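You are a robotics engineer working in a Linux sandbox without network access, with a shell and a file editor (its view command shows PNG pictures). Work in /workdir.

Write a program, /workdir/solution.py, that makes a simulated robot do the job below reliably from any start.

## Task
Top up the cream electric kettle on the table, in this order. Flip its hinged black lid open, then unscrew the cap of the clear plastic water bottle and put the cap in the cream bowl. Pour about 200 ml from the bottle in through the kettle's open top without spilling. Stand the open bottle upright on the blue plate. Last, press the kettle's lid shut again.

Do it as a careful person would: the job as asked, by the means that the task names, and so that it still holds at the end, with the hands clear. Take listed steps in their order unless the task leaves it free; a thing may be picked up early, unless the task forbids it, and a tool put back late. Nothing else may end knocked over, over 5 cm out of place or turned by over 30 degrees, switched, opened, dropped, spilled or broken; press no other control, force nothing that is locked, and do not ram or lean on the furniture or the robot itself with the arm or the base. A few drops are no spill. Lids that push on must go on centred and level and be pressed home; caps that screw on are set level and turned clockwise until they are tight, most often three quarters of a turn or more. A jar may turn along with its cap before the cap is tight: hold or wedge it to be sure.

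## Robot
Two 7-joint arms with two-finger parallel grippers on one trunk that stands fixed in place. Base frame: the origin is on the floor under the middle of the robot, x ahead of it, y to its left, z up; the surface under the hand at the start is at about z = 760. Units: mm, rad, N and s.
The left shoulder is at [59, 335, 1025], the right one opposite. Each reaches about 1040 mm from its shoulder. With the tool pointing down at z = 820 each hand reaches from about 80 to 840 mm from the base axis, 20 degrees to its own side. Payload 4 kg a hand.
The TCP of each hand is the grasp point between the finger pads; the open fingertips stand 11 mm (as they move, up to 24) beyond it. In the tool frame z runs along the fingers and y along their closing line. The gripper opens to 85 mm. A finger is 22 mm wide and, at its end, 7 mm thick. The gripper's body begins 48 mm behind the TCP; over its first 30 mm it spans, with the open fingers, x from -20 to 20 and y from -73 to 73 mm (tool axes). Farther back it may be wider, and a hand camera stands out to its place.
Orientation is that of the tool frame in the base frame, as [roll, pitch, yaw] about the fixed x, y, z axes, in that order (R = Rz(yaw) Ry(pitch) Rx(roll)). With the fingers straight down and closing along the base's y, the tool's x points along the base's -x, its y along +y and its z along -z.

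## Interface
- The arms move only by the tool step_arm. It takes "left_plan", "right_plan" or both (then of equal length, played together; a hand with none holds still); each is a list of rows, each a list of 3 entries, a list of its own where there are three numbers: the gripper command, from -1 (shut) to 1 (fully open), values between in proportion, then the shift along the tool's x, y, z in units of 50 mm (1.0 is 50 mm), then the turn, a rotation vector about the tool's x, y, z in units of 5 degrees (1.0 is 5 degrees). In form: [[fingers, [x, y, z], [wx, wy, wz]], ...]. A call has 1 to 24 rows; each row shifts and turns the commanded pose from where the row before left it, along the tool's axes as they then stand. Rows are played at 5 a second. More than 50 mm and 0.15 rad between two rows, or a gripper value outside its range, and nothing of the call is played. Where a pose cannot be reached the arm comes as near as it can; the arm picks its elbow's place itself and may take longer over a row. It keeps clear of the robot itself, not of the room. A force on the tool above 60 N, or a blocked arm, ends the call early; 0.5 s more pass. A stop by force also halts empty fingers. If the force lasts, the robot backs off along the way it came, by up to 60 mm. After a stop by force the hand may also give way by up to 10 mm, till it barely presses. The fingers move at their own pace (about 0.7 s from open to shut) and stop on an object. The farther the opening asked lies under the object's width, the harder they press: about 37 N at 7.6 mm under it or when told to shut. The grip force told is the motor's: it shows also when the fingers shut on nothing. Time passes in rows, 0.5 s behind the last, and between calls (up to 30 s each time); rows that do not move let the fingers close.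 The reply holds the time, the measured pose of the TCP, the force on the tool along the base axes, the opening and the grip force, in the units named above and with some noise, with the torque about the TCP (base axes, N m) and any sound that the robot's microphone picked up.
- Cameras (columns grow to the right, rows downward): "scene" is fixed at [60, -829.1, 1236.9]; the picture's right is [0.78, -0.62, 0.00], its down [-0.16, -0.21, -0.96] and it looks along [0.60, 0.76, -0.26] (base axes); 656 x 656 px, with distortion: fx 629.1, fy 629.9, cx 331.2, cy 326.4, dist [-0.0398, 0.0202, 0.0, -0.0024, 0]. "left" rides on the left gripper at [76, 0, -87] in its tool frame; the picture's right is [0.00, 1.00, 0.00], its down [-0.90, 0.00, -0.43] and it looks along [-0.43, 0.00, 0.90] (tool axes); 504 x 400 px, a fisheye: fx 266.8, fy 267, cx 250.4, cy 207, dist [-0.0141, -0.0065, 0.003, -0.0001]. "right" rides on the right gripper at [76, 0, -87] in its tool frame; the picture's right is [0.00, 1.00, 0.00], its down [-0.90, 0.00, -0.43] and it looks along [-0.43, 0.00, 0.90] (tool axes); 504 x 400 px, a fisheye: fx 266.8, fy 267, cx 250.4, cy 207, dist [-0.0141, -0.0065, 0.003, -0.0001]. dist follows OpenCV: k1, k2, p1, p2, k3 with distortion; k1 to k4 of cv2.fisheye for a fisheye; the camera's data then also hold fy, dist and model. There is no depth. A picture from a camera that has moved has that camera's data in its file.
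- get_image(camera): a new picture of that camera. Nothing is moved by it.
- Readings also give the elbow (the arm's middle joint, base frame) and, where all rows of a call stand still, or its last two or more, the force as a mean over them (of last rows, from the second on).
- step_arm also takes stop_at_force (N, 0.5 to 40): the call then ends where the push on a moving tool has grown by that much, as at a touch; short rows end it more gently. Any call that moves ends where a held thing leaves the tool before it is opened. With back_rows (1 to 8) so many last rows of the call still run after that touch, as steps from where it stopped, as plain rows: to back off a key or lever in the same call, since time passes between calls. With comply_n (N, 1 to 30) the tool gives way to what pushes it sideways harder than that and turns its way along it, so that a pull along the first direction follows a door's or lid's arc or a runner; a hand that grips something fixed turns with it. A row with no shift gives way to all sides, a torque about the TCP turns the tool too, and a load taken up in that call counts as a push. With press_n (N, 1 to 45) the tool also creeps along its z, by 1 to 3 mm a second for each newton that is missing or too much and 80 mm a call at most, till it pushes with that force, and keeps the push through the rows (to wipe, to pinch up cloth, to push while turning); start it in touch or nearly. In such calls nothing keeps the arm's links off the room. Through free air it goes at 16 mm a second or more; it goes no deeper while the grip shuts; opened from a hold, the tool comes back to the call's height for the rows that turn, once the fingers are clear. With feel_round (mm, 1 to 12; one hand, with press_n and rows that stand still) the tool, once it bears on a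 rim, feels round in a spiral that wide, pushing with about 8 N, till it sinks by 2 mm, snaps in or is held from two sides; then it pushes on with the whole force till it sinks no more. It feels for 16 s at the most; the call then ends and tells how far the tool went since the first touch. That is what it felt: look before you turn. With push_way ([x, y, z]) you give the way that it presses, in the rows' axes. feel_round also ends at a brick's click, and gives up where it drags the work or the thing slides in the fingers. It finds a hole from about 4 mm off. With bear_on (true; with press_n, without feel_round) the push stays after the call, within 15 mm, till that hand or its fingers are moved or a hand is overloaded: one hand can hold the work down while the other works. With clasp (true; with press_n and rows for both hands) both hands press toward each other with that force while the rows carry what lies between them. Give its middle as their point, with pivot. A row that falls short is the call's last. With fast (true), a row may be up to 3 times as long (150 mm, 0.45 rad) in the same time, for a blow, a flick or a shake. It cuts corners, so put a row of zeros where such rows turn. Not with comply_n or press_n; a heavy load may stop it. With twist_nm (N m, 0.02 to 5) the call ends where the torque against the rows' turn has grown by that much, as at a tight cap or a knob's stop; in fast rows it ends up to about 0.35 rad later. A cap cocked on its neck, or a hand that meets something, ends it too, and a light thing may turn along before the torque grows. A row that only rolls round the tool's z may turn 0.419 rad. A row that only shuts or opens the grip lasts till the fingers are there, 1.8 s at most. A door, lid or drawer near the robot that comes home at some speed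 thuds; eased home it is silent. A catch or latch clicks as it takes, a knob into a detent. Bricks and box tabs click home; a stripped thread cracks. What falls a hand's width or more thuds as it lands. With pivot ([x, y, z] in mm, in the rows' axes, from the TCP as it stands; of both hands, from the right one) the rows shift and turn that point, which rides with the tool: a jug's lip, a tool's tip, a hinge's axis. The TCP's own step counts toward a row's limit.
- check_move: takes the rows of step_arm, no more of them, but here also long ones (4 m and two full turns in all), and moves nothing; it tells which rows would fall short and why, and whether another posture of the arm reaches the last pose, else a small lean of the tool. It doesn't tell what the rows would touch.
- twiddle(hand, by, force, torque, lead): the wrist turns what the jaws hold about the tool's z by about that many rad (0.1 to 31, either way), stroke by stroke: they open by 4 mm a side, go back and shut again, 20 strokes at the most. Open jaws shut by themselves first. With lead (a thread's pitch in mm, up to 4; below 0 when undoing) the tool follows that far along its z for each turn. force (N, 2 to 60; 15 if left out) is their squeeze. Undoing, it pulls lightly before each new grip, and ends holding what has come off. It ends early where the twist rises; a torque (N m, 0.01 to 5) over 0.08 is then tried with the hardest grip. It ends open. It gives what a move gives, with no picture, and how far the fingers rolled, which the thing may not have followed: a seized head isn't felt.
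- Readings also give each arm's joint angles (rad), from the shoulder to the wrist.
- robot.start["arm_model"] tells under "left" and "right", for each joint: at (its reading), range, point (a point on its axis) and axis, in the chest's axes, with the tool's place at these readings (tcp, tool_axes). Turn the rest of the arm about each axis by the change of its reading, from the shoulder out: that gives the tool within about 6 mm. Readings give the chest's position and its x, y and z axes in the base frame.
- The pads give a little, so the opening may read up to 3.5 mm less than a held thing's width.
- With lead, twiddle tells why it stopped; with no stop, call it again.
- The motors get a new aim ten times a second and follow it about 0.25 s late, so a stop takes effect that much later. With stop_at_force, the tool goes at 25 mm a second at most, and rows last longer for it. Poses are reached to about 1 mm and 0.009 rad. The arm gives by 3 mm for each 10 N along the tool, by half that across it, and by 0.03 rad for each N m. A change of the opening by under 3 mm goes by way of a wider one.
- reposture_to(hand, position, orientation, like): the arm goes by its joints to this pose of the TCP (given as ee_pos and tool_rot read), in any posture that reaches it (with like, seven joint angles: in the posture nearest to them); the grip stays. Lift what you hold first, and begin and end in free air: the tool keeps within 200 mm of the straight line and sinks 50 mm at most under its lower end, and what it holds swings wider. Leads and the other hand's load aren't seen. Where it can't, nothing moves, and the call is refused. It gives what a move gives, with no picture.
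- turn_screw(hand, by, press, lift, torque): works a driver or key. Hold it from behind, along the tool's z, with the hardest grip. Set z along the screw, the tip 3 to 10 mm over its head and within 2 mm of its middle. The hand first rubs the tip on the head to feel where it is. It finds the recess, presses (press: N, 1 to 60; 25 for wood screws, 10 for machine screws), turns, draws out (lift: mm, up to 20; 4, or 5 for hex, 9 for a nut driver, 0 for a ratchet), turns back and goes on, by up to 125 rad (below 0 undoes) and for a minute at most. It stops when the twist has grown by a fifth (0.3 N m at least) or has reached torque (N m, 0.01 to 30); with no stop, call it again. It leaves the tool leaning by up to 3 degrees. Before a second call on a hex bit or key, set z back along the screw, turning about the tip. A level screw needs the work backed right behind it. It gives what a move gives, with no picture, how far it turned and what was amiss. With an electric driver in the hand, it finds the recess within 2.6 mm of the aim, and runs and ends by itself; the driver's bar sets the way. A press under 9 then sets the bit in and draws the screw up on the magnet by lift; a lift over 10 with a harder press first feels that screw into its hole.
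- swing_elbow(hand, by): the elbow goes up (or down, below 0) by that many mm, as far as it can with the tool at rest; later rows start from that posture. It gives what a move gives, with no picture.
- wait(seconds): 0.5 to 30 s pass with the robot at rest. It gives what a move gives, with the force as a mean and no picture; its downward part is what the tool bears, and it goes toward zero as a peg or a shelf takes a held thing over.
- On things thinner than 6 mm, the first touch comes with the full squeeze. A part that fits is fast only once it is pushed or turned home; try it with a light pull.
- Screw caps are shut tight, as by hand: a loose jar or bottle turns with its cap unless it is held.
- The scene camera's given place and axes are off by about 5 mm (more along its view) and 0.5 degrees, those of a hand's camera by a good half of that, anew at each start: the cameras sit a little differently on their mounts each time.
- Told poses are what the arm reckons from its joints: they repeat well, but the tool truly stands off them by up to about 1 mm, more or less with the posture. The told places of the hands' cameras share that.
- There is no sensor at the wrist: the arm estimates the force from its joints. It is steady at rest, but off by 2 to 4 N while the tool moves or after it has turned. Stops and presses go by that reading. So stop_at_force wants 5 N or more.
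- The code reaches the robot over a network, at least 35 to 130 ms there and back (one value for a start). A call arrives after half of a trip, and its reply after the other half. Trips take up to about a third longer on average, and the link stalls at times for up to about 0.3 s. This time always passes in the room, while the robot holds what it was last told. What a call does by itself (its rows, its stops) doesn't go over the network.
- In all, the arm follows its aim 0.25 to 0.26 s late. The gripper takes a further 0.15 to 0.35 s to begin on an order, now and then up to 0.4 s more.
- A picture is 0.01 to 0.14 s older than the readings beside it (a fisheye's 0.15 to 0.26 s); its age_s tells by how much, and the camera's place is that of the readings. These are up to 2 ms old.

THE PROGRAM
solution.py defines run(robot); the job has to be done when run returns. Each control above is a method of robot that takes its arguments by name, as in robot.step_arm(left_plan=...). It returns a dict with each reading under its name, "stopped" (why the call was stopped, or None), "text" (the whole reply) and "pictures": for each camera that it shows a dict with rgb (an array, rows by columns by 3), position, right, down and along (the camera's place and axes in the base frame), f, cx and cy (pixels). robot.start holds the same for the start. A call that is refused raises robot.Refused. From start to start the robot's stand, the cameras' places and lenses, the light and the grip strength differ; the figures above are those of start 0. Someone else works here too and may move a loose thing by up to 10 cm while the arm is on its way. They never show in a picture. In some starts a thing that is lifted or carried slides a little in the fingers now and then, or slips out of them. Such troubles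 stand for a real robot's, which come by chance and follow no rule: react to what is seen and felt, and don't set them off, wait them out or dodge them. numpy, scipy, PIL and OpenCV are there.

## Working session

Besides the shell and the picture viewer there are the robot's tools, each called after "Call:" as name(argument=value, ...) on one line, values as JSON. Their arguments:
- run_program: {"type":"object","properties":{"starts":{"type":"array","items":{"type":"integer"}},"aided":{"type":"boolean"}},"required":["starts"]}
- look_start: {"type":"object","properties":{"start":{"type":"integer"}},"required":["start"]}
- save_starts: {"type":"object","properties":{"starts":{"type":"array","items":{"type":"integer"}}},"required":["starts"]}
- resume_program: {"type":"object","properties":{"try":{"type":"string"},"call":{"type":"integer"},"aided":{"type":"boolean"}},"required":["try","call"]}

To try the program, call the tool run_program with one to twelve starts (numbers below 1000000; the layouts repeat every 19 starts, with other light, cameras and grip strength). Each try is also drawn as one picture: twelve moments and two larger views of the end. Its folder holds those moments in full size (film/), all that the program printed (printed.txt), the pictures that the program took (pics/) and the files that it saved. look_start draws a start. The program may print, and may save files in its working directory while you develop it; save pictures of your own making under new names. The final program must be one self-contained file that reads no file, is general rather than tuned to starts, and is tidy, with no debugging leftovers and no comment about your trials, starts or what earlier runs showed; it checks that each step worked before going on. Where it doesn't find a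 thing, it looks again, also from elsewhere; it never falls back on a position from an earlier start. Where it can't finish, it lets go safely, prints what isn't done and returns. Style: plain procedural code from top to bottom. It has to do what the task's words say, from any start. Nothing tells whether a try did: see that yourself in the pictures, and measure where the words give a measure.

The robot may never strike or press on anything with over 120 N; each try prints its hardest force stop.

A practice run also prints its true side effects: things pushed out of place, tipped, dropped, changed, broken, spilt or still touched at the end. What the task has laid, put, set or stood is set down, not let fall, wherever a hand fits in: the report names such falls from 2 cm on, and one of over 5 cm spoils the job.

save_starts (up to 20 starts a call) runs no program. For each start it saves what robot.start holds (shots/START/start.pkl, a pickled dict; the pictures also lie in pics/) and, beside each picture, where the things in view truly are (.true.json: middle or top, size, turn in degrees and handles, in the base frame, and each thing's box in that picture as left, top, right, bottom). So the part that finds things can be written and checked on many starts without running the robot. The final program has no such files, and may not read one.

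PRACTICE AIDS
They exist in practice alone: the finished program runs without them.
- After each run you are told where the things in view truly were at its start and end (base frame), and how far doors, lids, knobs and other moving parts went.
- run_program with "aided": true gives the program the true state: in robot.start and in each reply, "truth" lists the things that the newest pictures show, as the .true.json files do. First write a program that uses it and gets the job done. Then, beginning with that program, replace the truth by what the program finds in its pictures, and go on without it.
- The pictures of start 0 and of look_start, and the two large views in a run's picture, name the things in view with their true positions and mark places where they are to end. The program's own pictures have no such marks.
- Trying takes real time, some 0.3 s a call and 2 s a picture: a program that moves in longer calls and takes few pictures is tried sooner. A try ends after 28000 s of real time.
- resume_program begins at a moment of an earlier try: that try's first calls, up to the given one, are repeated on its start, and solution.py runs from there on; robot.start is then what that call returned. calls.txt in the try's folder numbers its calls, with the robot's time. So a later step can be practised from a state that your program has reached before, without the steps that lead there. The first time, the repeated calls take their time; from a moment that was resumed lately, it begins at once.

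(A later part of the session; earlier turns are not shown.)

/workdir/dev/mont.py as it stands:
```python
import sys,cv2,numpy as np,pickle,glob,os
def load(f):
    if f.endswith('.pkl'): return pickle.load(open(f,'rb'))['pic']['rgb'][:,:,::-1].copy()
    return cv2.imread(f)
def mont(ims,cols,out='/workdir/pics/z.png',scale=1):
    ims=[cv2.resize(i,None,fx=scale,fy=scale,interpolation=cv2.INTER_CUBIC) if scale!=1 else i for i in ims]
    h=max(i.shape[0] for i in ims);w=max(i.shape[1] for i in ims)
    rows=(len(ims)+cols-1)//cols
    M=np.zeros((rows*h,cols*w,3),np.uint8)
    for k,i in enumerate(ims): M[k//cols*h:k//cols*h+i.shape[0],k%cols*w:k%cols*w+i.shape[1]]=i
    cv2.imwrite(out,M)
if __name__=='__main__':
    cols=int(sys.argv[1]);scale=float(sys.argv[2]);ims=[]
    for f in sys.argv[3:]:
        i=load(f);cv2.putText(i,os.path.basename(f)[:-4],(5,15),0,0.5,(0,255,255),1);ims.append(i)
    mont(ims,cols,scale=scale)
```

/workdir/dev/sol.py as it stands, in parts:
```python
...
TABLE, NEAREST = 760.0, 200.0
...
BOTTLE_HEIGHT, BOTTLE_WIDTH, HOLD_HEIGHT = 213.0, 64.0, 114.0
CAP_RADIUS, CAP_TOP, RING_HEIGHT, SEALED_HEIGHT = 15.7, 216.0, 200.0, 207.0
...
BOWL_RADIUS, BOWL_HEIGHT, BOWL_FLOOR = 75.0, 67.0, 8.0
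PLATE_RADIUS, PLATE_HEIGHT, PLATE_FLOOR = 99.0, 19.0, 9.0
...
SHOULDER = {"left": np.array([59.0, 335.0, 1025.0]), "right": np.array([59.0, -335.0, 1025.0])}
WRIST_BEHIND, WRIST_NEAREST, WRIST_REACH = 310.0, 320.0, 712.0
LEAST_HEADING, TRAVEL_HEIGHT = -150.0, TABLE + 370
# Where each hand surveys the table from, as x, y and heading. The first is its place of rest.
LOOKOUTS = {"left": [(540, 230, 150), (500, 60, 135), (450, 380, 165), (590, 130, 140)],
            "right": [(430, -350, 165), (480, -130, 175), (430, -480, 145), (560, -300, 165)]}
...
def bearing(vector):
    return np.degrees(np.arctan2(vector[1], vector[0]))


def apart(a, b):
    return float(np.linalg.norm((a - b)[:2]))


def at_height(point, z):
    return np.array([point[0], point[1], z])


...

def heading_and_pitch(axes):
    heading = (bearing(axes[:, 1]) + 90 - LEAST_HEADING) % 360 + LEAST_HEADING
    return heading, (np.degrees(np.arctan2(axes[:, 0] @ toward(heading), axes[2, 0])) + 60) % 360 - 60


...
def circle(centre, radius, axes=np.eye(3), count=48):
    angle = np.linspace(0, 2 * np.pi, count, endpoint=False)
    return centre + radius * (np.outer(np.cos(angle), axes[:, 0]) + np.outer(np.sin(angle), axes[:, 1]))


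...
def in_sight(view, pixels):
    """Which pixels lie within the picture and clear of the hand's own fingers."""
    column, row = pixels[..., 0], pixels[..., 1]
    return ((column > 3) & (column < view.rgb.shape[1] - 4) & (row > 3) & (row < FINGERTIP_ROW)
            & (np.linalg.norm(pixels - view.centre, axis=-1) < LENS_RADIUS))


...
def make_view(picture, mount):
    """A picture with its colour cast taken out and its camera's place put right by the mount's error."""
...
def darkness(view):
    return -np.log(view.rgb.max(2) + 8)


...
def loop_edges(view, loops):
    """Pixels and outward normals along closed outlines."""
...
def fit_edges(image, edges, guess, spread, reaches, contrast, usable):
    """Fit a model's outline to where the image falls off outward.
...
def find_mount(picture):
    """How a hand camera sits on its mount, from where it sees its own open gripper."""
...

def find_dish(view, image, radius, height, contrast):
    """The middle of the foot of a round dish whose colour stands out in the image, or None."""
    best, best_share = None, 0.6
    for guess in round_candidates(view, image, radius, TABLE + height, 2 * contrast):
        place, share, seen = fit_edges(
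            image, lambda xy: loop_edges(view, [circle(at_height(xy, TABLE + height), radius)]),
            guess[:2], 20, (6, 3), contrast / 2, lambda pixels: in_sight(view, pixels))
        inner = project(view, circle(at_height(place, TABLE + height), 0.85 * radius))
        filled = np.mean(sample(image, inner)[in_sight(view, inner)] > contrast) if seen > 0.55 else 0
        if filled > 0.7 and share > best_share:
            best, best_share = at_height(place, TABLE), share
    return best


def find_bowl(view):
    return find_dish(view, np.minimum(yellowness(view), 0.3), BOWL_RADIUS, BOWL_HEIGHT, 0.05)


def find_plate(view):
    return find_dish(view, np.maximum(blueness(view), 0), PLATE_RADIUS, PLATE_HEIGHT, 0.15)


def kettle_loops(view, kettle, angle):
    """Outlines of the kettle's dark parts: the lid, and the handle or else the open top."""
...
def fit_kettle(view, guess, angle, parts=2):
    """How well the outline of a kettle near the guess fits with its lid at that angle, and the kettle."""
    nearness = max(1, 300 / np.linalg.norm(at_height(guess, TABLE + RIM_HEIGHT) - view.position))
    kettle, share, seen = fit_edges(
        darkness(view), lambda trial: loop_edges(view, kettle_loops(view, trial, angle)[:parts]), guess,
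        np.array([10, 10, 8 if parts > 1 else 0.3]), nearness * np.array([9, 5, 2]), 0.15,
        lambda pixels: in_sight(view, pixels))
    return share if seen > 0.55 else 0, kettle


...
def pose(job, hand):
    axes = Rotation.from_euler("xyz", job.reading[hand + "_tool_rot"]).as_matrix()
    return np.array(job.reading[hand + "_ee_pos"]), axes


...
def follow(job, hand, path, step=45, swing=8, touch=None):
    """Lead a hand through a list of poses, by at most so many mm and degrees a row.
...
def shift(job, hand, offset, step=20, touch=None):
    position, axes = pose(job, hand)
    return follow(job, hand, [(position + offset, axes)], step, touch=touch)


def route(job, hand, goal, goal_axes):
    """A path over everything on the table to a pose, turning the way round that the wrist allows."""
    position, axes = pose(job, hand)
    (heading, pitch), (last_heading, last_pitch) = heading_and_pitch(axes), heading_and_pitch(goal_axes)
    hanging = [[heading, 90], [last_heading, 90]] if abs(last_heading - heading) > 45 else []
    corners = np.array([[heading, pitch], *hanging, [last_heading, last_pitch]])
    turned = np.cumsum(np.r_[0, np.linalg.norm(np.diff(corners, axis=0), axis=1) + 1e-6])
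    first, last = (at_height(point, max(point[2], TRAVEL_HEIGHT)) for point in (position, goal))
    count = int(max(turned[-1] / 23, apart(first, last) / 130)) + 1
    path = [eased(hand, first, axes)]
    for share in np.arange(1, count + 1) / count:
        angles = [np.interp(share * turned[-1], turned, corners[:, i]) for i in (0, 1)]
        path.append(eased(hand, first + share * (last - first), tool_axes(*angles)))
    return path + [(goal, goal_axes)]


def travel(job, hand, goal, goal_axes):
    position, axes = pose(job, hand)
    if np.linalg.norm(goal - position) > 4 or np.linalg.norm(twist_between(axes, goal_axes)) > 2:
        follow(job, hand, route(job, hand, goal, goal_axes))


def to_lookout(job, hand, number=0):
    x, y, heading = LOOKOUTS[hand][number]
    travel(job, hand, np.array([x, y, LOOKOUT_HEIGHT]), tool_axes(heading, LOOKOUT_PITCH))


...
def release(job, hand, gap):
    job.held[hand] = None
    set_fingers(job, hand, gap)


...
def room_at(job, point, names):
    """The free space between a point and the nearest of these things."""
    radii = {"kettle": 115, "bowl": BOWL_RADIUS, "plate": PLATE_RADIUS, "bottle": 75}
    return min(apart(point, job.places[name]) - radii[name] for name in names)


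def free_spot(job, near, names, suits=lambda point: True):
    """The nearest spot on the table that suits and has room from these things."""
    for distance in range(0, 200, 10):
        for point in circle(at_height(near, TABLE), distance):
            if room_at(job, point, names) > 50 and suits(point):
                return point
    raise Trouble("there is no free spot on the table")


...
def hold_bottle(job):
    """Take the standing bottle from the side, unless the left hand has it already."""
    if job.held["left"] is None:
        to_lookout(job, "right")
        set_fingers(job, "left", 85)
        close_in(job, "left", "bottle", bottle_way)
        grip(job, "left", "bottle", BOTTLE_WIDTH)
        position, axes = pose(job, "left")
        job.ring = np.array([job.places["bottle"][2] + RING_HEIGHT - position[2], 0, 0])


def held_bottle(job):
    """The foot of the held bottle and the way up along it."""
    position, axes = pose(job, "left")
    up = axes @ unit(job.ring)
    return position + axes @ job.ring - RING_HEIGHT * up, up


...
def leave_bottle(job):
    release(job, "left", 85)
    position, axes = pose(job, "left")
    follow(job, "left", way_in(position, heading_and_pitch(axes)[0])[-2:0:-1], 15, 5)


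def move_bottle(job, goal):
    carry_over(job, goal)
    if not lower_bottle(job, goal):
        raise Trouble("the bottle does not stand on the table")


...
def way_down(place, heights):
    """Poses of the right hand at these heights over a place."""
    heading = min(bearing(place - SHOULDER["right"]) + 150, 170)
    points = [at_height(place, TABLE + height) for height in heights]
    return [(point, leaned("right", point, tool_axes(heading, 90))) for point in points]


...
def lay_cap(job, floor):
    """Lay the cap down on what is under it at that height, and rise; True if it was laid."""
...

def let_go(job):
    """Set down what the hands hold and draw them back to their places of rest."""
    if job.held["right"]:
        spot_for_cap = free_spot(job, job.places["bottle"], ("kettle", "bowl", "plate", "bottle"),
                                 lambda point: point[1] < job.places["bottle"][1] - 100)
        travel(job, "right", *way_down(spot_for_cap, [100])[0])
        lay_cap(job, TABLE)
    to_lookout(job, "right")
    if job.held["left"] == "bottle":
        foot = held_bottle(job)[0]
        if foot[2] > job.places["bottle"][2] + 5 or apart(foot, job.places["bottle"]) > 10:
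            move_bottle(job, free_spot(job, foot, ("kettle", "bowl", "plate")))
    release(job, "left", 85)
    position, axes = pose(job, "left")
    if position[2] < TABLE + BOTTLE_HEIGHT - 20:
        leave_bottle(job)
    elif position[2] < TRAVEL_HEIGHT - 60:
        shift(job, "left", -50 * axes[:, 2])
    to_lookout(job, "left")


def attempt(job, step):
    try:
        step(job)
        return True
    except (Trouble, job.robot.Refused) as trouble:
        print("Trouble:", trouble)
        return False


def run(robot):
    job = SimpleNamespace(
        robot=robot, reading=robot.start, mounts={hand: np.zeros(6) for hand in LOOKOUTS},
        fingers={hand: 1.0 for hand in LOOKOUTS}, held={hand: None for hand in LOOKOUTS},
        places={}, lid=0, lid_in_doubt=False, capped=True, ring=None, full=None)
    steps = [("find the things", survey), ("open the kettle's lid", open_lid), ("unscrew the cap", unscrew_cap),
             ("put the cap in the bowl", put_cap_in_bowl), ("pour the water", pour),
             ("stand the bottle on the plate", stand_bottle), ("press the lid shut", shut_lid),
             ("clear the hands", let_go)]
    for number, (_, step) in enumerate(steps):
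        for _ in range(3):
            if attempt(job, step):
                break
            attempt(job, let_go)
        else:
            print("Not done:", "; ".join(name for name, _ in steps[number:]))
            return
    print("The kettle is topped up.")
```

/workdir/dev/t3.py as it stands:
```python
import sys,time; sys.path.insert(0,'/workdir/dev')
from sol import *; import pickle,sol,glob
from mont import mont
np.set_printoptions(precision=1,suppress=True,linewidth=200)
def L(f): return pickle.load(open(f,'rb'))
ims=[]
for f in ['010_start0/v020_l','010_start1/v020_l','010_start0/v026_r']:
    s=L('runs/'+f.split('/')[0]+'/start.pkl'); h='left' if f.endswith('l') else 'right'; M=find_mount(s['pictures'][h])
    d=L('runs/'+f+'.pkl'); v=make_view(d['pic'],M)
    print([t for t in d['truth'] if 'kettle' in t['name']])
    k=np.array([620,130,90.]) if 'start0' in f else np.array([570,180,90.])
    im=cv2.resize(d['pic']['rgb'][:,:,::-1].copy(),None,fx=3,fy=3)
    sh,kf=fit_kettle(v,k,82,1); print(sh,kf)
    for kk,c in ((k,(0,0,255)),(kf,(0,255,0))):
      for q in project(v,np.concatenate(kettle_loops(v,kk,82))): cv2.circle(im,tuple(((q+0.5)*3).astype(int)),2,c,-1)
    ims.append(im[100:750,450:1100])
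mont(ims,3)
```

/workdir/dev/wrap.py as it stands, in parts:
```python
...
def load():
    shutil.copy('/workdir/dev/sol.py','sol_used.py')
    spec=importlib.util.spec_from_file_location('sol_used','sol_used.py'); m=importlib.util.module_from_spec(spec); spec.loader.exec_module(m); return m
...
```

View /workdir/pics/z.png

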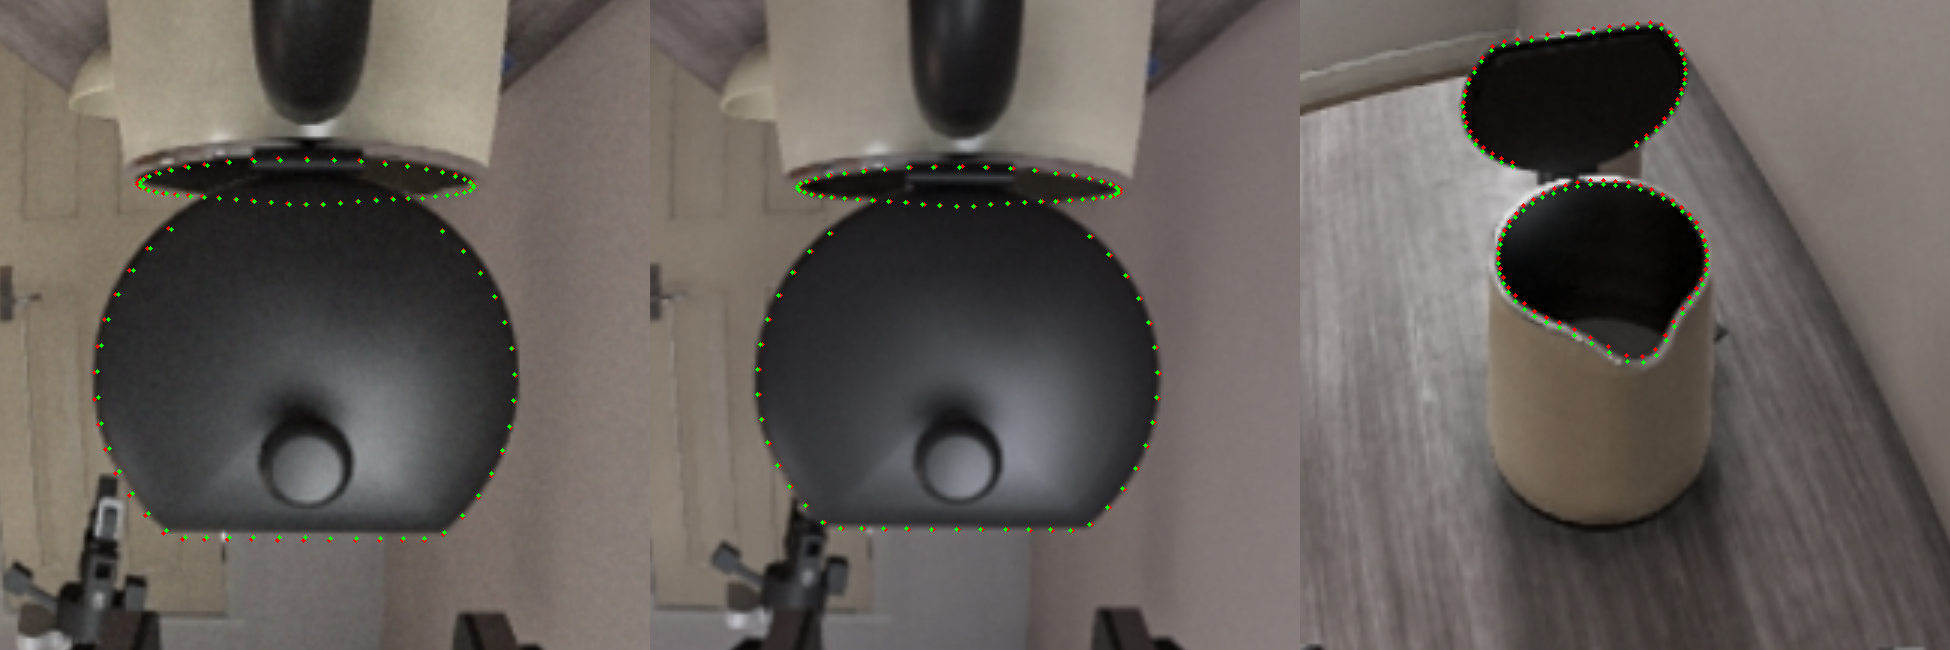

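```bash
cd /workdir; grep -n " L " runs/010_start0/log.txt | cut -c1-220 | head -14; python3 - <<'E'
import pickle,numpy as np
s=pickle.load(open('shots/0/start.pkl','rb'))
for h in('left','right'):
    m=s['arm_model'][h]; print(m)
E
sed -n '/stand_bottle/,$p' runs/010_start0/log.txt | cut -c1-250 | head -12
```

```text
2:1 t=4.5 survey/to_lookout L 14 p [ 539.7  229.5 1200.4] F [1.1 0.3 0.1] gap 85.2 el [ 177  304 1428] q [ 1.1  1.6 -2.7]  
16:7 t=12.1 open_lid/swing_lid/set_fingers L 1 p [ 539.7  229.6 1200.4] F [ 1.   1.  -1.1] gap 45.2 el [ 177  304 1428] q [ 1.1  1.6 -2.7]  
17:8 t=15.5 open_lid/swing_lid/close_in L 14 p [ 617.6  117.6 1086.7] F [-1.4  1.3 -1.5] gap 45.2 el [ 334  232 1329] q [ 0.6  1.8 -1.9]  
21:11 t=18.0 open_lid/swing_lid/close_in L 3 p [ 619.3  117.8 1030. ] F [ 0.1 -0.9  0.2] gap 45.2 el [ 325  234 1337] q [ 0.8  1.6 -1.9]  
25:14 t=20.3 open_lid/swing_lid/close_in L 2 p [619.9 117.8 995.3] F [ 1.9 -0.1 -0.6] gap 45.2 el [ 330  234 1333] q [ 0.9  1.5 -1.9]  
26:15 t=21.5 swing_lid/grip/set_fingers L 1 p [620.  117.8 995.4] F [ 1.6 -0.4 -0.8] gap 23.7 el [ 330  233 1333] q [ 0.9  1.5 -1.9]  
27:16 t=26.9 open_lid/swing_lid L 24 p [ 620.7  214.8 1038.2] F [ 2.2 -0.3 -2.3] gap 23.7 el [ 353  526 1254] q [ 1.2  1.5 -1. ]  
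28:17 t=28.1 swing_lid/release/set_fingers L 1 p [ 620.7  215.1 1038.3] F [ 2.4 -0.7 -2.9] gap 45.6 el [ 354  526 1254] q [ 1.2  1.5 -1. ]  
29:18 t=29.6 open_lid/swing_lid L 5 p [ 620.1  309.4 1050.7] F [ 3.2  0.1 -2.3] gap 45.6 el [ 342  563 1232] q [ 1.1  1.7 -1.1]  
35:21 t=32.3 let_go/release/set_fingers L 1 p [ 620.1  309.  1050.7] F [ 2.5 -0.3 -2.3] gap 85.2 el [ 342  563 1232] q [ 1.1  1.7 -1.1]  
36:22 t=33.5 let_go/shift L 3 p [ 620.   358.2 1058. ] F [ 3.8 -2.2 -3.5] gap 85.2 el [ 340  580 1216] q [ 0.9  1.8 -1.1]  
37:23 t=38.7 let_go/to_lookout L 23 p [ 539.7  230.8 1200.4] F [ 0.3 -0.1 -0.7] gap 85.2 el [ 178  315 1429] q [ 1.1  1.6 -2.8]  
44:28 t=50.7 unscrew_cap/hold_bottle/set_fingers L 1 p [ 539.9  230.7 1200.4] F [-0.7 -0.5 -0.2] gap 85.2 el [ 178  315 1428] q [ 1.1  1.6 -2.8]  
45:30 t=56.1 unscrew_cap/hold_bottle/close_in L 24 p [ 495.2   53.6 1150.8] F [-0.1 -0.3 -0.7] gap 85.2 el [ 270  258 1382] q [ 0.8  1.8 -0.5]  
{'at': [-0.23405, 0.08517, 0.56933, 1.39626, -0.04608, 1.67307, -2.34468], 'range': [[-3.05433, 3.05433], [-2.19911, 2.19911], [-3.05433, 3.05433], [0.03491, 2.53073], [-3.05433, 3.05433], [-2.04204, 2.04204], [-3.05433, 3.05433]], 'point': [[60.0, 330.0, -128.4], [58.8, 335.2, 0.0], [74.7, 345.6, 209.6], [96.7, 345.3, 418.9], [246.1, 489.2, 440.0], [319.9, 564.4, 450.9], [320.1, 564.3, 283.4]], 'axis': [[0.0, 0.0, -1.0], [-0.2319, 0.9727, 0.0], [0.0827, 0.0197, 0.9964], [-0.7177, 0.6948, 0.0458], [0.6952, 0.7114, 0.1025], [-0.7152, 0.6989, -0.0001], [0.0003, 0.0002, -1.0]], 'slides': [False, False, False, False, False, False, False], 'tcp': [320.1, 564.3, 141.4], 'tool_axes': [[-1.0, 0.0, -0.0003], [0.0, 1.0, 0.0002], [0.0003, 0.0002, -1.0]]}
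{'at': [0.56653, 0.10873, -0.04154, 1.35891, 0.00576, 1.67377, 2.53474], 'range': [[-3.05433, 3.05433], [-2.19911, 2.19911], [-3.05433, 3.05433], [0.03491, 2.53073], [-3.05433, 3.05433], [-2.04204, 2.04204], [-3.05433, 3.05433]], 'point': [[60.0, -330.0, -128.4], [62.9, -334.5, 0.0], [85.6, -327.7, 209.1], [101.2, -310.2, 418.3], [267.8, -186.6, 439.8], [354.2, -126.3, 450.7], [354.3, -126.3, 283.2]], 'axis': [[0.0, 0.0, 1.0], [-0.5368, 0.8437, 0.0], [-0.0916, -0.0583, -0.9941], [-0.5711, 0.8208, 0.0045], [-0.8167, -0.5677, -0.103], [-0.5707, 0.8212, -0.0013], [-0.0009, 0.0009, 1.0]], 'slides': [False, False, False, False, False, False, False], 'tcp': [354.4, -126.5, 141.2], 'tool_axes': [[-1.0, -0.0004, -0.0009], [-0.0004, 1.0, -0.0009], [0.0009, -0.0009, -1.0]]}
95 t=161.1 stand_bottle/to_lookout R 22 p [ 430.6 -349.6 1200. ] F [ 1.7 -0.4  0. ] gap 42.0 el [  55 -335 1446] q [1.4 1.5 2.9]  
97   pic v097_r stand_bottle/search
       spot plate [ 708.5 -332.1  760. ] 
99 t=167.3 stand_bottle/carry_over L 19 p [ 707.7 -332.1  902.1] F [-2.8  2.1 -6.4] gap 62.4 el [ 308    8 1134] q [ 1.1 -0.8 -0.3]  
101   pic v101_r stand_bottle
      TRUTH moved water bottle [616.0, -22.0, 884.0] -> [706.0, -330.0, 895.0] yaw 84.0 tilt 2 now None
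       spot plate NOT FOUND 
103   pic v103_r stand_bottle/search
       spot plate NOT FOUND 
105   pic v105_r stand_bottle/search
       spot plate NOT FOUND 
106 t=174.7 stand_bottle/search/to_lookout R 8 p [ 479.8 -130.  1200.8] F [ 1.   2.2 -1.2] gap 42.0 el [ 168 -312 1431] q [1.1 1.6 2.4]  
```

```bash
cd /workdir; python3 - <<'E'
import re
s=open('dev/sol.py').read()
def rep(a,b,n=1):
    global s
    assert s.count(a)==n,(a,s.count(a))
    s=s.replace(a,b)
rep('''LEAST_HEADING, TRAVEL_HEIGHT = -150.0, TABLE + 370
''','''LAST_JOINT_SENSE = {"left": -1, "right": 1}
TRAVEL_HEIGHT = TABLE + 370
''')
rep('''def heading_and_pitch(axes):
    heading = (bearing(axes[:, 1]) + 90 - LEAST_HEADING) % 360 + LEAST_HEADING
''','''def heading_and_pitch(axes, near=0):
    """The inverse of tool_axes, with the heading within half a turn of the one given."""
    heading = (bearing(axes[:, 1]) + 270 - near) % 360 - 180 + near
''')
rep('''    (heading, pitch), (last_heading, last_pitch) = heading_and_pitch(axes), heading_and_pitch(goal_axes)
''','''    roll = LAST_JOINT_SENSE[hand] * np.degrees(job.reading[hand + "_joint angles"][6])
    heading, pitch = heading_and_pitch(axes, bearing(position - SHOULDER[hand]) + roll)
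    last_heading, last_pitch = heading_and_pitch(goal_axes, bearing(goal - SHOULDER[hand]))
''')
rep('''    kettle, share, seen = fit_edges(
        darkness(view), lambda trial: loop_edges(view, kettle_loops(view, trial, angle)[:parts]), guess,
        np.array([10, 10, 8 if parts > 1 else 0.3]), nearness * np.array([9, 5, 2]), 0.15,
        lambda pixels: in_sight(view, pixels))
    return share if seen > 0.55 else 0, kettle
''','''
    def edges(trial):
        return loop_edges(view, [loop + trial[3] * Z for loop in kettle_loops(view, trial, angle)[:parts]])

    spread = np.array([10, 10, 8, 0.3] if parts > 1 else [10, 10, 0.3, 3])
    kettle, share, seen = fit_edges(darkness(view), edges, np.append(guess, 0), spread,
                                    nearness * np.array([9, 5, 2]), 0.15, lambda pixels: in_sight(view, pixels))
    return share if seen > 0.55 else 0, kettle[:3]
''')
rep('''def find_dish(view, image, radius, height, contrast):
    """The middle of the foot of a round dish whose colour stands out in the image, or None."""
    best, best_share = None, 0.6
''','''def find_dish(view, image, radius, height, contrast, least):
    """The middle of the foot of a round dish of which at least that share stands out in the image, or None."""
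    best, best_share = None, least
''')
rep("if filled > 0.7 and share > best_share:","if filled > least and share > best_share:")
rep("BOWL_RADIUS, BOWL_HEIGHT, 0.05)","BOWL_RADIUS, BOWL_HEIGHT, 0.05, 0.65)")
rep("PLATE_RADIUS, PLATE_HEIGHT, 0.15)","PLATE_RADIUS, PLATE_HEIGHT, 0.15, 0.35)")
rep('''    """The nearest spot on the table that suits and has room from these things."""
    for distance in range(0, 200, 10):
        for point in circle(at_height(near, TABLE), distance):
            if room_at(job, point, names) > 50 and suits(point):
                return point
''','''    """The nearest spot amid the things on the table that suits and has room from those named."""
    known = np.array([place[:2] for place in job.places.values()] + [job.picked_up_at[:2]])
    for distance in range(0, 300, 10):
        for point in circle(at_height(near, TABLE), distance):
            amid = np.all((point[:2] >= known.min(0) - 40) & (point[:2] <= known.max(0)))
            if amid and room_at(job, point, names) > 40 and suits(point):
                return point
''')
rep('''        position, axes = pose(job, "left")
        job.ring = np.array([job.places["bottle"][2] + RING_HEIGHT - position[2], 0, 0])
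''','''        job.picked_up_at = job.places["bottle"]
        job.ring = np.array([job.places["bottle"][2] + RING_HEIGHT - pose(job, "left")[0][2], 0, 0])
''')
a=s.index('def let_go(job):'); b=s.index('def attempt(job')
s=s[:a]+'''def draw_back(job):
    """Let go of the lid, and take the hands that carry nothing back to their places of rest."""
    if job.held["right"] is None:
        to_lookout(job, "right")
    if job.held["left"] != "bottle":
        release(job, "left", 85)
        position, axes = pose(job, "left")
        if position[2] < TABLE + BOTTLE_HEIGHT - 20:
            leave_bottle(job)
        elif position[2] < TRAVEL_HEIGHT - 60:
            shift(job, "left", -50 * axes[:, 2])
        to_lookout(job, "left")


def put_cap_down(job):
    if job.held["right"]:
        place = free_spot(job, job.places["bowl"], ("kettle", "bowl", "plate", "bottle"))
        travel(job, "right", *way_down(place, [260])[0])
        follow(job, "right", way_down(place, [100]), 25, touch=12)
        lay_cap(job, TABLE)


def put_bottle_down(job):
    if job.held["left"] == "bottle":
        foot = held_bottle(job)[0]
        if foot[2] > job.places["bottle"][2] + 5 or apart(foot, job.places["bottle"]) > 10:
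            move_bottle(job, free_spot(job, job.picked_up_at, ("kettle", "bowl", "plate")))
        leave_bottle(job)


'''+s[b:]
a=s.index('def run(robot):')
s=s[:a]+'''def run(robot):
    job = SimpleNamespace(
        robot=robot, reading=robot.start, mounts={hand: np.zeros(6) for hand in LOOKOUTS},
        fingers={hand: 1.0 for hand in LOOKOUTS}, held={hand: None for hand in LOOKOUTS},
        places={}, lid=0, lid_in_doubt=False, capped=True, picked_up_at=None, ring=None, full=None)
    steps = [("find the things", survey), ("open the kettle's lid", open_lid), ("unscrew the cap", unscrew_cap),
             ("put the cap in the bowl", put_cap_in_bowl), ("pour the water", pour),
             ("stand the bottle on the plate", stand_bottle), ("press the lid shut", shut_lid),
             ("clear the hands", draw_back)]
    for number, (_, step) in enumerate(steps):
        for _ in range(3):
            if attempt(job, step):
                break
            attempt(job, draw_back)
        else:
            for way_out in (put_cap_down, draw_back, put_bottle_down, draw_back):
                attempt(job, way_out)
            print("Not done:", "; ".join(name for name, _ in steps[number:]))
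            return
    print("The kettle is topped up.")
'''
open('dev/sol.py','w').write(s)
E
python3 dev/t3.py | grep -v name
cat > dev/t4.py <<'E'
import sys,time; sys.path.insert(0,'/workdir/dev')
from sol import *; import pickle,sol,glob
np.set_printoptions(precision=1,suppress=True,linewidth=200)
def L(f): return pickle.load(open(f,'rb'))
d=sys.argv[1]; s=L(d+'/start.pkl'); M={h:find_mount(s['pictures'][h]) for h in('left','right')}
for f in sorted(glob.glob(d+'/v*.pkl')):
    p=L(f); h='left' if f.endswith('_l.pkl') else 'right'; v=make_view(p['pic'],M[h])
    T={t['name']:t['centre'] for t in p['truth'] or []}
    print(f[-10:-4],'/'.join(p['stack']),'plate',find_plate(v),[c for n,c in T.items() if 'plate' in n],'bowl',find_bowl(v),[c for n,c in T.items() if 'bowl' in n])
E
python3 dev/t4.py runs/010_start0
```

```text
1.0 [620.4 130.8  90. ]
0.9743589743589743 [569.4 180.9  90. ]
1.0 [619.9 130.7  90. ]
v004_r survey plate [ 708.9 -332.2  760. ] [[710.0, -330.0, 770.0]] bowl [ 490.5 -304.3  760. ] [[490.0, -300.0, 794.0]]
v006_l survey plate None [[710.0, -330.0, 770.0]] bowl [ 488.3 -307.6  760. ] [[490.0, -300.0, 794.0]]
v010_l open_lid/swing_lid/close_in plate None [[710.0, -330.0, 770.0]] bowl None [[490.0, -300.0, 794.0]]
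v013_l open_lid/swing_lid/close_in plate None [[710.0, -330.0, 770.0]] bowl None [[490.0, -300.0, 794.0]]
v020_l open_lid/swing_lid plate None [[710.0, -330.0, 770.0]] bowl None [[490.0, -300.0, 794.0]]
v026_r open_lid/swing_lid plate None [[710.0, -330.0, 770.0]] bowl None [[490.0, -300.0, 794.0]]
v033_l unscrew_cap/hold_bottle/close_in plate [ 712.2 -332.4  760. ] [[710.0, -330.0, 770.0]] bowl [ 492.4 -305.8  760. ] [[490.0, -300.0, 794.0]]
v036_l unscrew_cap/hold_bottle/close_in plate [ 710.9 -332.6  760. ] [[710.0, -330.0, 770.0]] bowl [ 492.4 -305.7  760. ] [[490.0, -300.0, 794.0]]
v039_l unscrew_cap/hold_bottle/close_in plate [ 711.1 -332.6  760. ] [[710.0, -330.0, 770.0]] bowl [ 492.  -306.4  760. ] [[490.0, -300.0, 794.0]]
v042_l unscrew_cap/hold_bottle/close_in plate [ 711.4 -335.1  760. ] [[710.0, -330.0, 770.0]] bowl None [[490.0, -300.0, 794.0]]
v049_r unscrew_cap/close_in plate None [[710.0, -330.0, 770.0]] bowl [ 490.9 -304.3  760. ] [[490.0, -300.0, 794.0]]
v052_r unscrew_cap/close_in plate None [[710.0, -330.0, 770.0]] bowl None [[490.0, -300.0, 794.0]]
v057_l unscrew_cap plate [ 714.3 -337.4  760. ] [[710.0, -330.0, 770.0]] bowl None [[490.0, -300.0, 794.0]]
v060_r put_cap_in_bowl/close_in plate None [[710.0, -330.0, 770.0]] bowl [ 490.2 -303.   760. ] [[490.0, -300.0, 794.0]]
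v063_r put_cap_in_bowl/close_in plate None [[710.0, -330.0, 770.0]] bowl [ 490.  -302.4  760. ] [[490.0, -300.0, 794.0]]
v070_r put_cap_in_bowl/cap_in_bowl/search plate None [[710.0, -330.0, 770.0]] bowl [ 489.7 -302.4  760. ] [[490.0, -300.0, 794.0]]
v072_r put_cap_in_bowl/cap_in_bowl/search plate None [[710.0, -330.0, 770.0]] bowl [ 489.9 -302.5  760. ] [[490.0, -300.0, 794.0]]
v074_l pour/water_left/see_grasp plate [ 714.1 -337.3  760. ] [[710.0, -330.0, 770.0]] bowl None [[490.0, -300.0, 794.0]]
v077_r pour/watch_kettle plate None [[710.0, -330.0, 770.0]] bowl None [[490.0, -300.0, 794.0]]
v081_l pour/see_grasp plate None [[710.0, -330.0, 770.0]] bowl None [[490.0, -300.0, 794.0]]
v083_r pour plate None [[710.0, -330.0, 770.0]] bowl None [[490.0, -300.0, 794.0]]
v086_l pour/pour_down_to/see_grasp plate None [[710.0, -330.0, 770.0]] bowl None [[490.0, -300.0, 794.0]]
v088_r pour/pour_down_to plate None [[710.0, -330.0, 770.0]] bowl None [[490.0, -300.0, 794.0]]
v094_l pour/water_left/see_grasp plate None [[710.0, -330.0, 770.0]] bowl None [[490.0, -300.0, 794.0]]
v097_r stand_bottle/search plate [ 708.5 -332.1  760. ] [[710.0, -330.0, 770.0]] bowl [ 490.1 -304.5  760. ] [[490.0, -300.0, 794.0]]
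v101_r stand_bottle plate [ 707.8 -332.7  760. ] [[710.0, -330.0, 770.0]] bowl [ 490.5 -303.6  760. ] [[490.0, -300.0, 794.0]]
v103_r stand_bottle/search plate [ 707.8 -332.7  760. ] [[710.0, -330.0, 770.0]] bowl [ 490.6 -303.5  760. ] [[490.0, -300.0, 794.0]]
v105_r stand_bottle/search plate [ 707.7 -332.6  760. ] [[710.0, -330.0, 770.0]] bowl [ 490.6 -303.5  760. ] [[490.0, -300.0, 794.0]]
v108_r stand_bottle/search plate [ 708.9 -331.9  760. ] [[710.0, -330.0, 770.0]] bowl [ 491.2 -304.5  760. ] [[490.0, -300.0, 794.0]]
v111_r stand_bottle/search plate [ 707.6 -332.7  760. ] [[710.0, -330.0, 770.0]] bowl [ 490.  -303.5  760. ] [[490.0, -300.0, 794.0]]
v114_r stand_bottle/search plate [ 708.7 -333.   760. ] [[710.0, -330.0, 770.0]] bowl [ 490.5 -303.7  760. ] [[490.0, -300.0, 794.0]]
v119_r stand_bottle/search plate [ 708.8 -331.8  760. ] [[710.0, -330.0, 770.0]] bowl [ 491.2 -303.8  760. ] [[490.0, -300.0, 794.0]]
v125_r stand_bottle/search plate [ 733.8 -331.4  760. ] [[714.0, -329.0, 782.0]] bowl [ 490.8 -304.   760. ] [[490.0, -300.0, 794.0]]
v129_r stand_bottle plate [ 708.2 -333.5  760. ] [[710.0, -331.0, 770.0]] bowl [ 491.  -303.6  760. ] [[490.0, -300.0, 794.0]]
v131_r stand_bottle/search plate [ 708.2 -333.5  760. ] [[710.0, -331.0, 770.0]] bowl [ 490.7 -303.8  760. ] [[490.0, -300.0, 794.0]]
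v133_r stand_bottle/search plate [ 708.3 -333.5  760. ] [[710.0, -331.0, 770.0]] bowl [ 491.  -303.7  760. ] [[490.0, -300.0, 794.0]]
v136_r stand_bottle/search plate [ 708.7 -333.4  760. ] [[710.0, -331.0, 770.0]] bowl [ 491.4 -304.3  760. ] [[490.0, -300.0, 794.0]]
v139_r stand_bottle/search plate [ 707.9 -333.2  760. ] [[710.0, -331.0, 770.0]] bowl [ 490.6 -303.1  760. ] [[490.0, -300.0, 794.0]]
v143_r stand_bottle plate [ 707.6 -333.4  760. ] [[710.0, -331.0, 770.0]] bowl [ 490.3 -303.   760. ] [[490.0, -300.0, 794.0]]
v145_r stand_bottle/search plate [ 707.6 -333.4  760. ] [[710.0, -331.0, 770.0]] bowl [ 490.5 -302.9  760. ] [[490.0, -300.0, 794.0]]
v148_r stand_bottle/search plate [ 707.5 -333.8  760. ] [[710.0, -331.0, 770.0]] bowl [ 490.6 -303.3  760. ] [[490.0, -300.0, 794.0]]
v151_r stand_bottle/search plate [ 709.1 -333.   760. ] [[710.0, -331.0, 770.0]] bowl [ 491.2 -304.8  760. ] [[490.0, -300.0, 794.0]]
v154_r stand_bottle/search plate [ 707.7 -333.5  760. ] [[710.0, -331.0, 770.0]] bowl [ 490.8 -303.   760. ] [[490.0, -300.0, 794.0]]
v157_r stand_bottle/search plate [ 708.6 -334.1  760. ] [[710.0, -331.0, 770.0]] bowl [ 490.6 -303.4  760. ] [[490.0, -300.0, 794.0]]
```

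Call:
run_program(starts=[2,4,6], aided=true)

```text
start 2: the program ran to its end; ended at 169 s after 129 calls; force stops 0; side effects: none; picture: runs/011_start2/film.png
truly, at the start (base frame, mm): electric kettle lid middle [619.0, 183.0, 959.0], turned to -0.0 degrees (shut 0.0, open 82.0); water bottle middle [590.0, -70.0, 866.0], turned 90.0 degrees; electric kettle middle [620.0, 211.0, 858.0], turned 90.0 degrees; side plate middle [710.0, -280.0, 770.0], turned 90.0 degrees; lid middle [590.0, -70.0, 970.0], turned 90.0 degrees; cereal bowl middle [490.0, -250.0, 794.0], turned 90.0 degrees
truly, at the end (base frame, mm): electric kettle lid middle [620.0, 234.0, 1016.0], turned to 82.0 degrees (shut 0.0, open 82.0); water bottle middle [590.0, -70.0, 866.0], turned 90.0 degrees; electric kettle middle [620.0, 212.0, 858.0], turned 90.0 degrees; side plate middle [710.0, -280.0, 770.0], turned 90.0 degrees; cereal bowl middle [490.0, -250.0, 794.0], turned 90.0 degrees; lid middle [490.0, -252.0, 774.0], turned -20.0 degrees; electric kettle switch middle [717.0, 235.0, 782.0], turned to 0.0 degrees (shut 0.0, open 14.0)
truly, parts that move: electric kettle lid turns from 0 (shut) to 82 (open) degrees: -0 at the start, -0 to 82 on the way, 82 at the end; electric kettle switch turns from 0 (shut) to 14 (open) degrees: -0 at the start, -0 to -0 on the way, 0 at the end
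Trouble: the left hand did not get through: out of reach
Trouble: the left hand did not get through: out of reach
Trouble: the kettle is out of reach
Trouble: the kettle is out of reach
Trouble: the kettle is out of reach
Trouble: the left hand did not get through: out of reach
Not done: pour the water; stand the bottle on the plate; press the lid shut; clear the hands
real 209 s

start 4: the program ran to its end; ended at 201 s after 121 calls; force stops 0; side effects: none; picture: runs/011_start4/film.png
truly, at the start (base frame, mm): electric kettle lid middle [569.0, 183.0, 959.0], turned to -0.0 degrees (shut 0.0, open 82.0); water bottle middle [540.0, -70.0, 866.0], turned 90.0 degrees; electric kettle middle [570.0, 211.0, 858.0], turned 90.0 degrees; side plate middle [660.0, -280.0, 770.0], turned 90.0 degrees; lid middle [540.0, -70.0, 970.0], turned 90.0 degrees; cereal bowl middle [440.0, -250.0, 794.0], turned 90.0 degrees
truly, at the end (base frame, mm): electric kettle lid middle [568.0, 184.0, 959.0], turned to -0.0 degrees (shut 0.0, open 82.0); water bottle middle [656.0, -281.0, 873.0], turned 85.0 degrees; electric kettle middle [569.0, 212.0, 858.0], turned 90.0 degrees; side plate middle [660.0, -280.0, 770.0], turned 90.0 degrees; cereal bowl middle [440.0, -250.0, 794.0], turned 90.0 degrees; lid middle [440.0, -253.0, 774.0], turned -18.0 degrees; electric kettle switch middle [665.0, 236.0, 782.0], turned to 0.0 degrees (shut 0.0, open 14.0)
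truly, parts that move: electric kettle lid turns from 0 (shut) to 82 (open) degrees: -0 at the start, -0 to 82 on the way, -0 at the end; electric kettle switch turns from 0 (shut) to 14 (open) degrees: -0 at the start, -0 to -0 on the way, 0 at the end
Poured about 204 ml.
The kettle is topped up.
real 258 s

start 6: the program ran to its end; ended at 300 s after 227 calls; force stops 0; side effects: none; picture: runs/011_start6/film.png
truly, at the start (base frame, mm): electric kettle lid middle [619.0, 133.0, 959.0], turned to -0.0 degrees (shut 0.0, open 82.0); water bottle middle [590.0, -120.0, 866.0], turned 90.0 degrees; electric kettle middle [620.0, 161.0, 858.0], turned 90.0 degrees; side plate middle [710.0, -330.0, 770.0], turned 90.0 degrees; lid middle [590.0, -120.0, 970.0], turned 90.0 degrees
truly, at the end (base frame, mm): electric kettle lid middle [619.0, 187.0, 1016.0], turned to 81.9 degrees (shut 0.0, open 82.0); water bottle middle [590.0, -120.0, 866.0], turned 90.0 degrees; electric kettle middle [620.0, 165.0, 858.0], turned 90.0 degrees; side plate middle [710.0, -330.0, 770.0], turned 90.0 degrees; cereal bowl middle [489.0, -301.0, 794.0], turned 88.0 degrees
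truly, parts that move: electric kettle lid turns from 0 (shut) to 82 (open) degrees: -0 at the start, -0 to 82 on the way, 81.9 at the end; electric kettle switch turns from 0 (shut) to 14 (open) degrees: -0 at the start, -0 to -0 on the way, 0 at the end
Trouble: the left hand did not get through: out of reach
Trouble: the left hand did not get through: out of reach
Trouble: the bowl can't be kept in sight
Trouble: the bowl can't be kept in sight
Trouble: the bowl can't be kept in sight
Not done: put the cap in the bowl; pour the water; stand the bottle on the plate; press the lid shut; clear the hands
real 453 s
```

```bash
cd /workdir; grep -n "out of reach\|check:" runs/011_start2/log.txt | cut -c1-420 | head -14; echo; sed -n '1,60p' runs/011_start6/log.txt | cut -c1-380 | grep -v "fit_kettle\|pic v"
```

```text
46:33 t=52.0 unscrew_cap/hold_bottle/close_in L 5 p [550.8 -38.8 885. ] F [ 0.6 -1.6  3. ] gap 85.0 el [ 464  363 1136] q [ 2.3  1.4 -2.1]  ['left hand out of reach, approached as far as the arm can: row 3 (row 3: joint 5 at its end (1 is at the shoulder); short by 5.0 mm and 0.087 rad)']
50:36 t=54.5 draw_back/leave_bottle L 14 p [550.4 -38.4 884.9] F [ 1.8 -1.4  2.8] gap 85.0 el [ 473  389 1082] q [ 2.3  1.4 -1.9]  ['left hand out of reach, approached as far as the arm can: row 1 (row 1: joint 5 at its end (1 is at the shoulder); short by 8.0 mm and 0.07 rad)']
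53:38   check: left hand would fall short: row 7, 8 (row 7: joint 5 at its end (1 is at the shoulder); short by 18.0 mm and 0.279 rad; another posture of t
54:39   check: left hand would fall short: row 7, 8 (row 7: joint 2, 5 at its end (1 is at the shoulder); short by 15.0 mm and 0.227 rad; another posture o
111:88   check: left hand would fall short: row 7, 8 (row 7: joint 6, 7 at its end (1 is at the shoulder); short by 11.0 mm and 0.314 rad; another posture o
112:89   check: left hand would fall short: row 6, 7, 8 (row 6: joint 6, 7 at its end (1 is at the shoulder); short by 21.0 mm and 0.192 rad; another postur
113:90   check: left hand would fall short: row 7, 8 (row 7: joint 5, 7 at its end (1 is at the shoulder); short by 7.0 mm and 0.209 rad; another posture of
114:91   check: left hand would fall short: row 6, 7, 8 (row 6: joint 6, 7 at its end (1 is at the shoulder); short by 22.0 mm and 0.192 rad; another postur
115:92   check: left hand would fall short: row 6, 7, 8 (row 6: joint 5, 7 at its end (1 is at the shoulder); short by 49.0 mm and 0.454 rad; another postur
116:93   check: left hand would fall short: row 6, 7, 8 (row 6: joint 6, 7 at its end (1 is at the shoulder); short by 18.0 mm and 0.157 rad; another postur
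117:94   check: left hand would fall short: row 2, 3, 4, 5, 6, 7, 8 (row 2: joint 5, 7 at its end (1 is at the shoulder); short by 81.0 mm and 0.017 rad; an
118:95   check: left hand would fall short: row 6, 7, 8 (row 6: joint 6, 7 at its end (1 is at the shoulder); short by 13.0 mm and 0.105 rad; another postur
130:102   check: left hand would fall short: row 7, 8 (row 7: joint 6, 7 at its end (1 is at the shoulder); short by 11.0 mm and 0.314 rad; another posture o
131:103   check: left hand would fall short: row 6, 7, 8 (row 6: joint 6, 7 at its end (1 is at the shoulder); short by 21.0 mm and 0.192 rad; another postur

       find_mount [-1.3 -1.9  0.1 -0.  -0.2 -0.1]
1 t=4.4 survey/to_lookout L 14 p [ 539.7  229.8 1200.1] F [ 0.  -1.7 -0.9] gap 85.2 el [ 180  329 1428] q [ 1.   1.6 -2.8]  
       find_mount [-0.6  2.4 -0.  -0.1 -0.  -0.5]
2 t=6.9 survey/to_lookout R 8 p [ 430.3 -350.4 1199.7] F [-0.2 -1.2  1.1] gap 85.2 el [  54 -337 1445] q [1.4 1.5 2.9]  
       spot bowl [ 490.8 -306.1  760. ] 
       spot plate [ 709.8 -334.8  760. ] 
       spot bottle [ 592.1 -120.9  760. ] 
       spot kettle [616.9 130.8  88.5] 0
       attempt survey True
7 t=12.2 open_lid/swing_lid/set_fingers L 1 p [ 539.8  229.8 1199.7] F [ 0.1 -0.8 -0.8] gap 45.3 el [ 180  330 1428] q [ 1.1  1.6 -2.8]  
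8 t=15.6 open_lid/swing_lid/close_in L 14 p [ 616.3  117.8 1087.7] F [ 1.3 -1.4  0.8] gap 45.3 el [ 343  254 1327] q [ 0.6  1.8 -2. ]  
       spot kettle [619.5 131.8  89.8] 0
11 t=18.2 open_lid/swing_lid/close_in L 3 p [ 618.9  118.6 1030.5] F [ 0.4 -0.9 -0.4] gap 45.3 el [ 338  263 1333] q [ 0.8  1.6 -2. ]  
       spot kettle [619.9 131.6  89.7] 0
14 t=20.9 open_lid/swing_lid/close_in L 2 p [619.8 119.1 994.4] F [-0.8 -1.2  0.1] gap 45.3 el [ 343  263 1329] q [ 0.9  1.5 -2. ]  
15 t=22.1 swing_lid/grip/set_fingers L 1 p [619.7 118.3 994.5] F [ 0.4 -1.8 -0.3] gap 23.6 el [ 343  263 1329] q [ 0.9  1.5 -2. ]  
16 t=27.6 open_lid/swing_lid L 24 p [ 620.8  216.  1039.6] F [ -0.9  -2.8 -10.5] gap 23.6 el [ 341  574 1222] q [ 1.2  1.4 -1.1]  
17 t=29.0 swing_lid/release/set_fingers L 1 p [ 620.6  215.8 1040. ] F [ 0.2 -2.6 -0.7] gap 45.6 el [ 341  574 1222] q [ 1.2  1.3 -1.1]  
18 t=30.6 open_lid/swing_lid L 5 p [ 620.7  309.8 1051. ] F [-0.6 -2.6 -0.8] gap 45.6 el [ 327  603 1202] q [ 1.1  1.6 -1.2]  
      TRUTH moved electric kettle lid [619.0, 133.0, 959.0] -> [619.0, 187.0, 1016.0] yaw None tilt None now 81.9
      TRUTH moved electric kettle [620.0, 161.0, 858.0] -> [620.0, 165.0, 858.0] yaw 90.0 tilt 0 now None
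      TRUTH moved electric kettle switch [717.0, 185.0, 782.0] -> [716.0, 188.0, 782.0] yaw None tilt None now 0.0
       spot kettle [618.8 135.   89.7] 82.0
       attempt open_lid True
21 t=33.4 unscrew_cap/hold_bottle/set_fingers L 1 p [ 619.6  309.7 1051.2] F [ 0.4 -1.9  0.1] gap 85.2 el [ 326  604 1202] q [ 1.1  1.6 -1.2]  
23 t=38.9 unscrew_cap/hold_bottle/close_in L 24 p [ 534.   106.4 1130.7] F [ 1.7 -0.2 -1.8] gap 85.2 el [ 297  301 1371] q [ 0.8  1.8 -0.9]  
24 t=43.1 unscrew_cap/hold_bottle/close_in L 17 p [ 477.7  -23.9 1034.7] F [ 0.8 -1.7 -0.6] gap 85.2 el [ 172  338 1430] q [ 2.   0.3 -1. ]  
       spot bottle [ 589.8 -118.8  760. ] 
27 t=47.2 unscrew_cap/hold_bottle/close_in L 5 p [518.2 -57.3 950. ] F [ 0.3 -0.2 -1.2] gap 85.2 el [ 309  316 1364] q [ 2.1  0.6 -2.2]  
       spot bottle [ 589.1 -118.3  760. ] 
30 t=49.9 unscrew_cap/hold_bottle/close_in L 4 p [545.3 -81.3 889.6] F [-0.8 -0.2 -1.4] gap 85.2 el [ 409  294 1257] q [ 2.2  1.  -2.4]  
       spot bottle [ 589.  -118.7  759.2] 
33 t=53.1 unscrew_cap/hold_bottle/close_in L 5 p [552.3 -85.9 884.8] F [ 0.2  0.5 -2.5] gap 85.2 el [ 477  360 1076] q [ 2.2  1.3 -1.9]  ['left hand out of reach, approached as far as the arm can: row 3 (row 3: joint 5 at its end (1 is at the shoulder); short by 5.0 mm and 0.087 rad)']
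       attempt unscrew_cap False
34 t=53.9 draw_back/release/set_fingers L 1 p [552.  -86.1 884.5] F [ 0.1  0.6 -2.8] gap 85.2 el [ 477  360 1076] q [ 2.2  1.3 -1.9]  
35 t=54.8 leave_bottle/release/set_fingers L 1 p [552.1 -86.1 884.7] F [ 0.   0.4 -2.8] gap 85.2 el [ 477  360 1076] q [ 2.2  1.3 -1.9]  
36 t=55.6 draw_back/leave_bottle L 14 p [551.  -85.1 885.6] F [ 0.  -0.4  0.2] gap 85.2 el [ 479  374 1030] q [ 2.2  1.3 -1.7]  ['left hand out of reach, approached as far as the arm can: row 1 (row 1: joint 5 at its end (1 is at the shoulder); short by 8.0 mm and 0.07 rad)']
       attempt draw_back False
37 t=56.4 unscrew_cap/hold_bottle/set_fingers L 1 p [551.1 -85.  885.2] F [-0.3  0.   0.1] gap 85.2 el [ 479  374 1030] q [ 2.2  1.3 -1.7]  
38   check: left hand would fall short: row 7, 8 (row 7: joint 5 at its end (1 is at the shoulder); short by 17.0 mm and 0.279 rad; another posture of t
39   check: left hand would fall short: row 7, 8 (row 7: joint 2, 5 at its end (1 is at the shoulder); short by 14.0 mm and 0.209 rad; another posture o
41 t=60.3 unscrew_cap/hold_bottle/close_in L 13 p [ 466.7  -31.5 1033. ] F [ 0.5 -0.5 -2. ] gap 85.2 el [ 392  393 1276] q [ 2.   1.3 -1.4]  
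       spot bottle [ 590.3 -119.1  760. ] 
44 t=63.4 unscrew_cap/hold_bottle/close_in L 6 p [512.6 -64.2 947.5] F [ 0.4 -0.8 -2.1] gap 85.2 el [ 441  358 1201] q [ 2.1  1.3 -1.7]  
```

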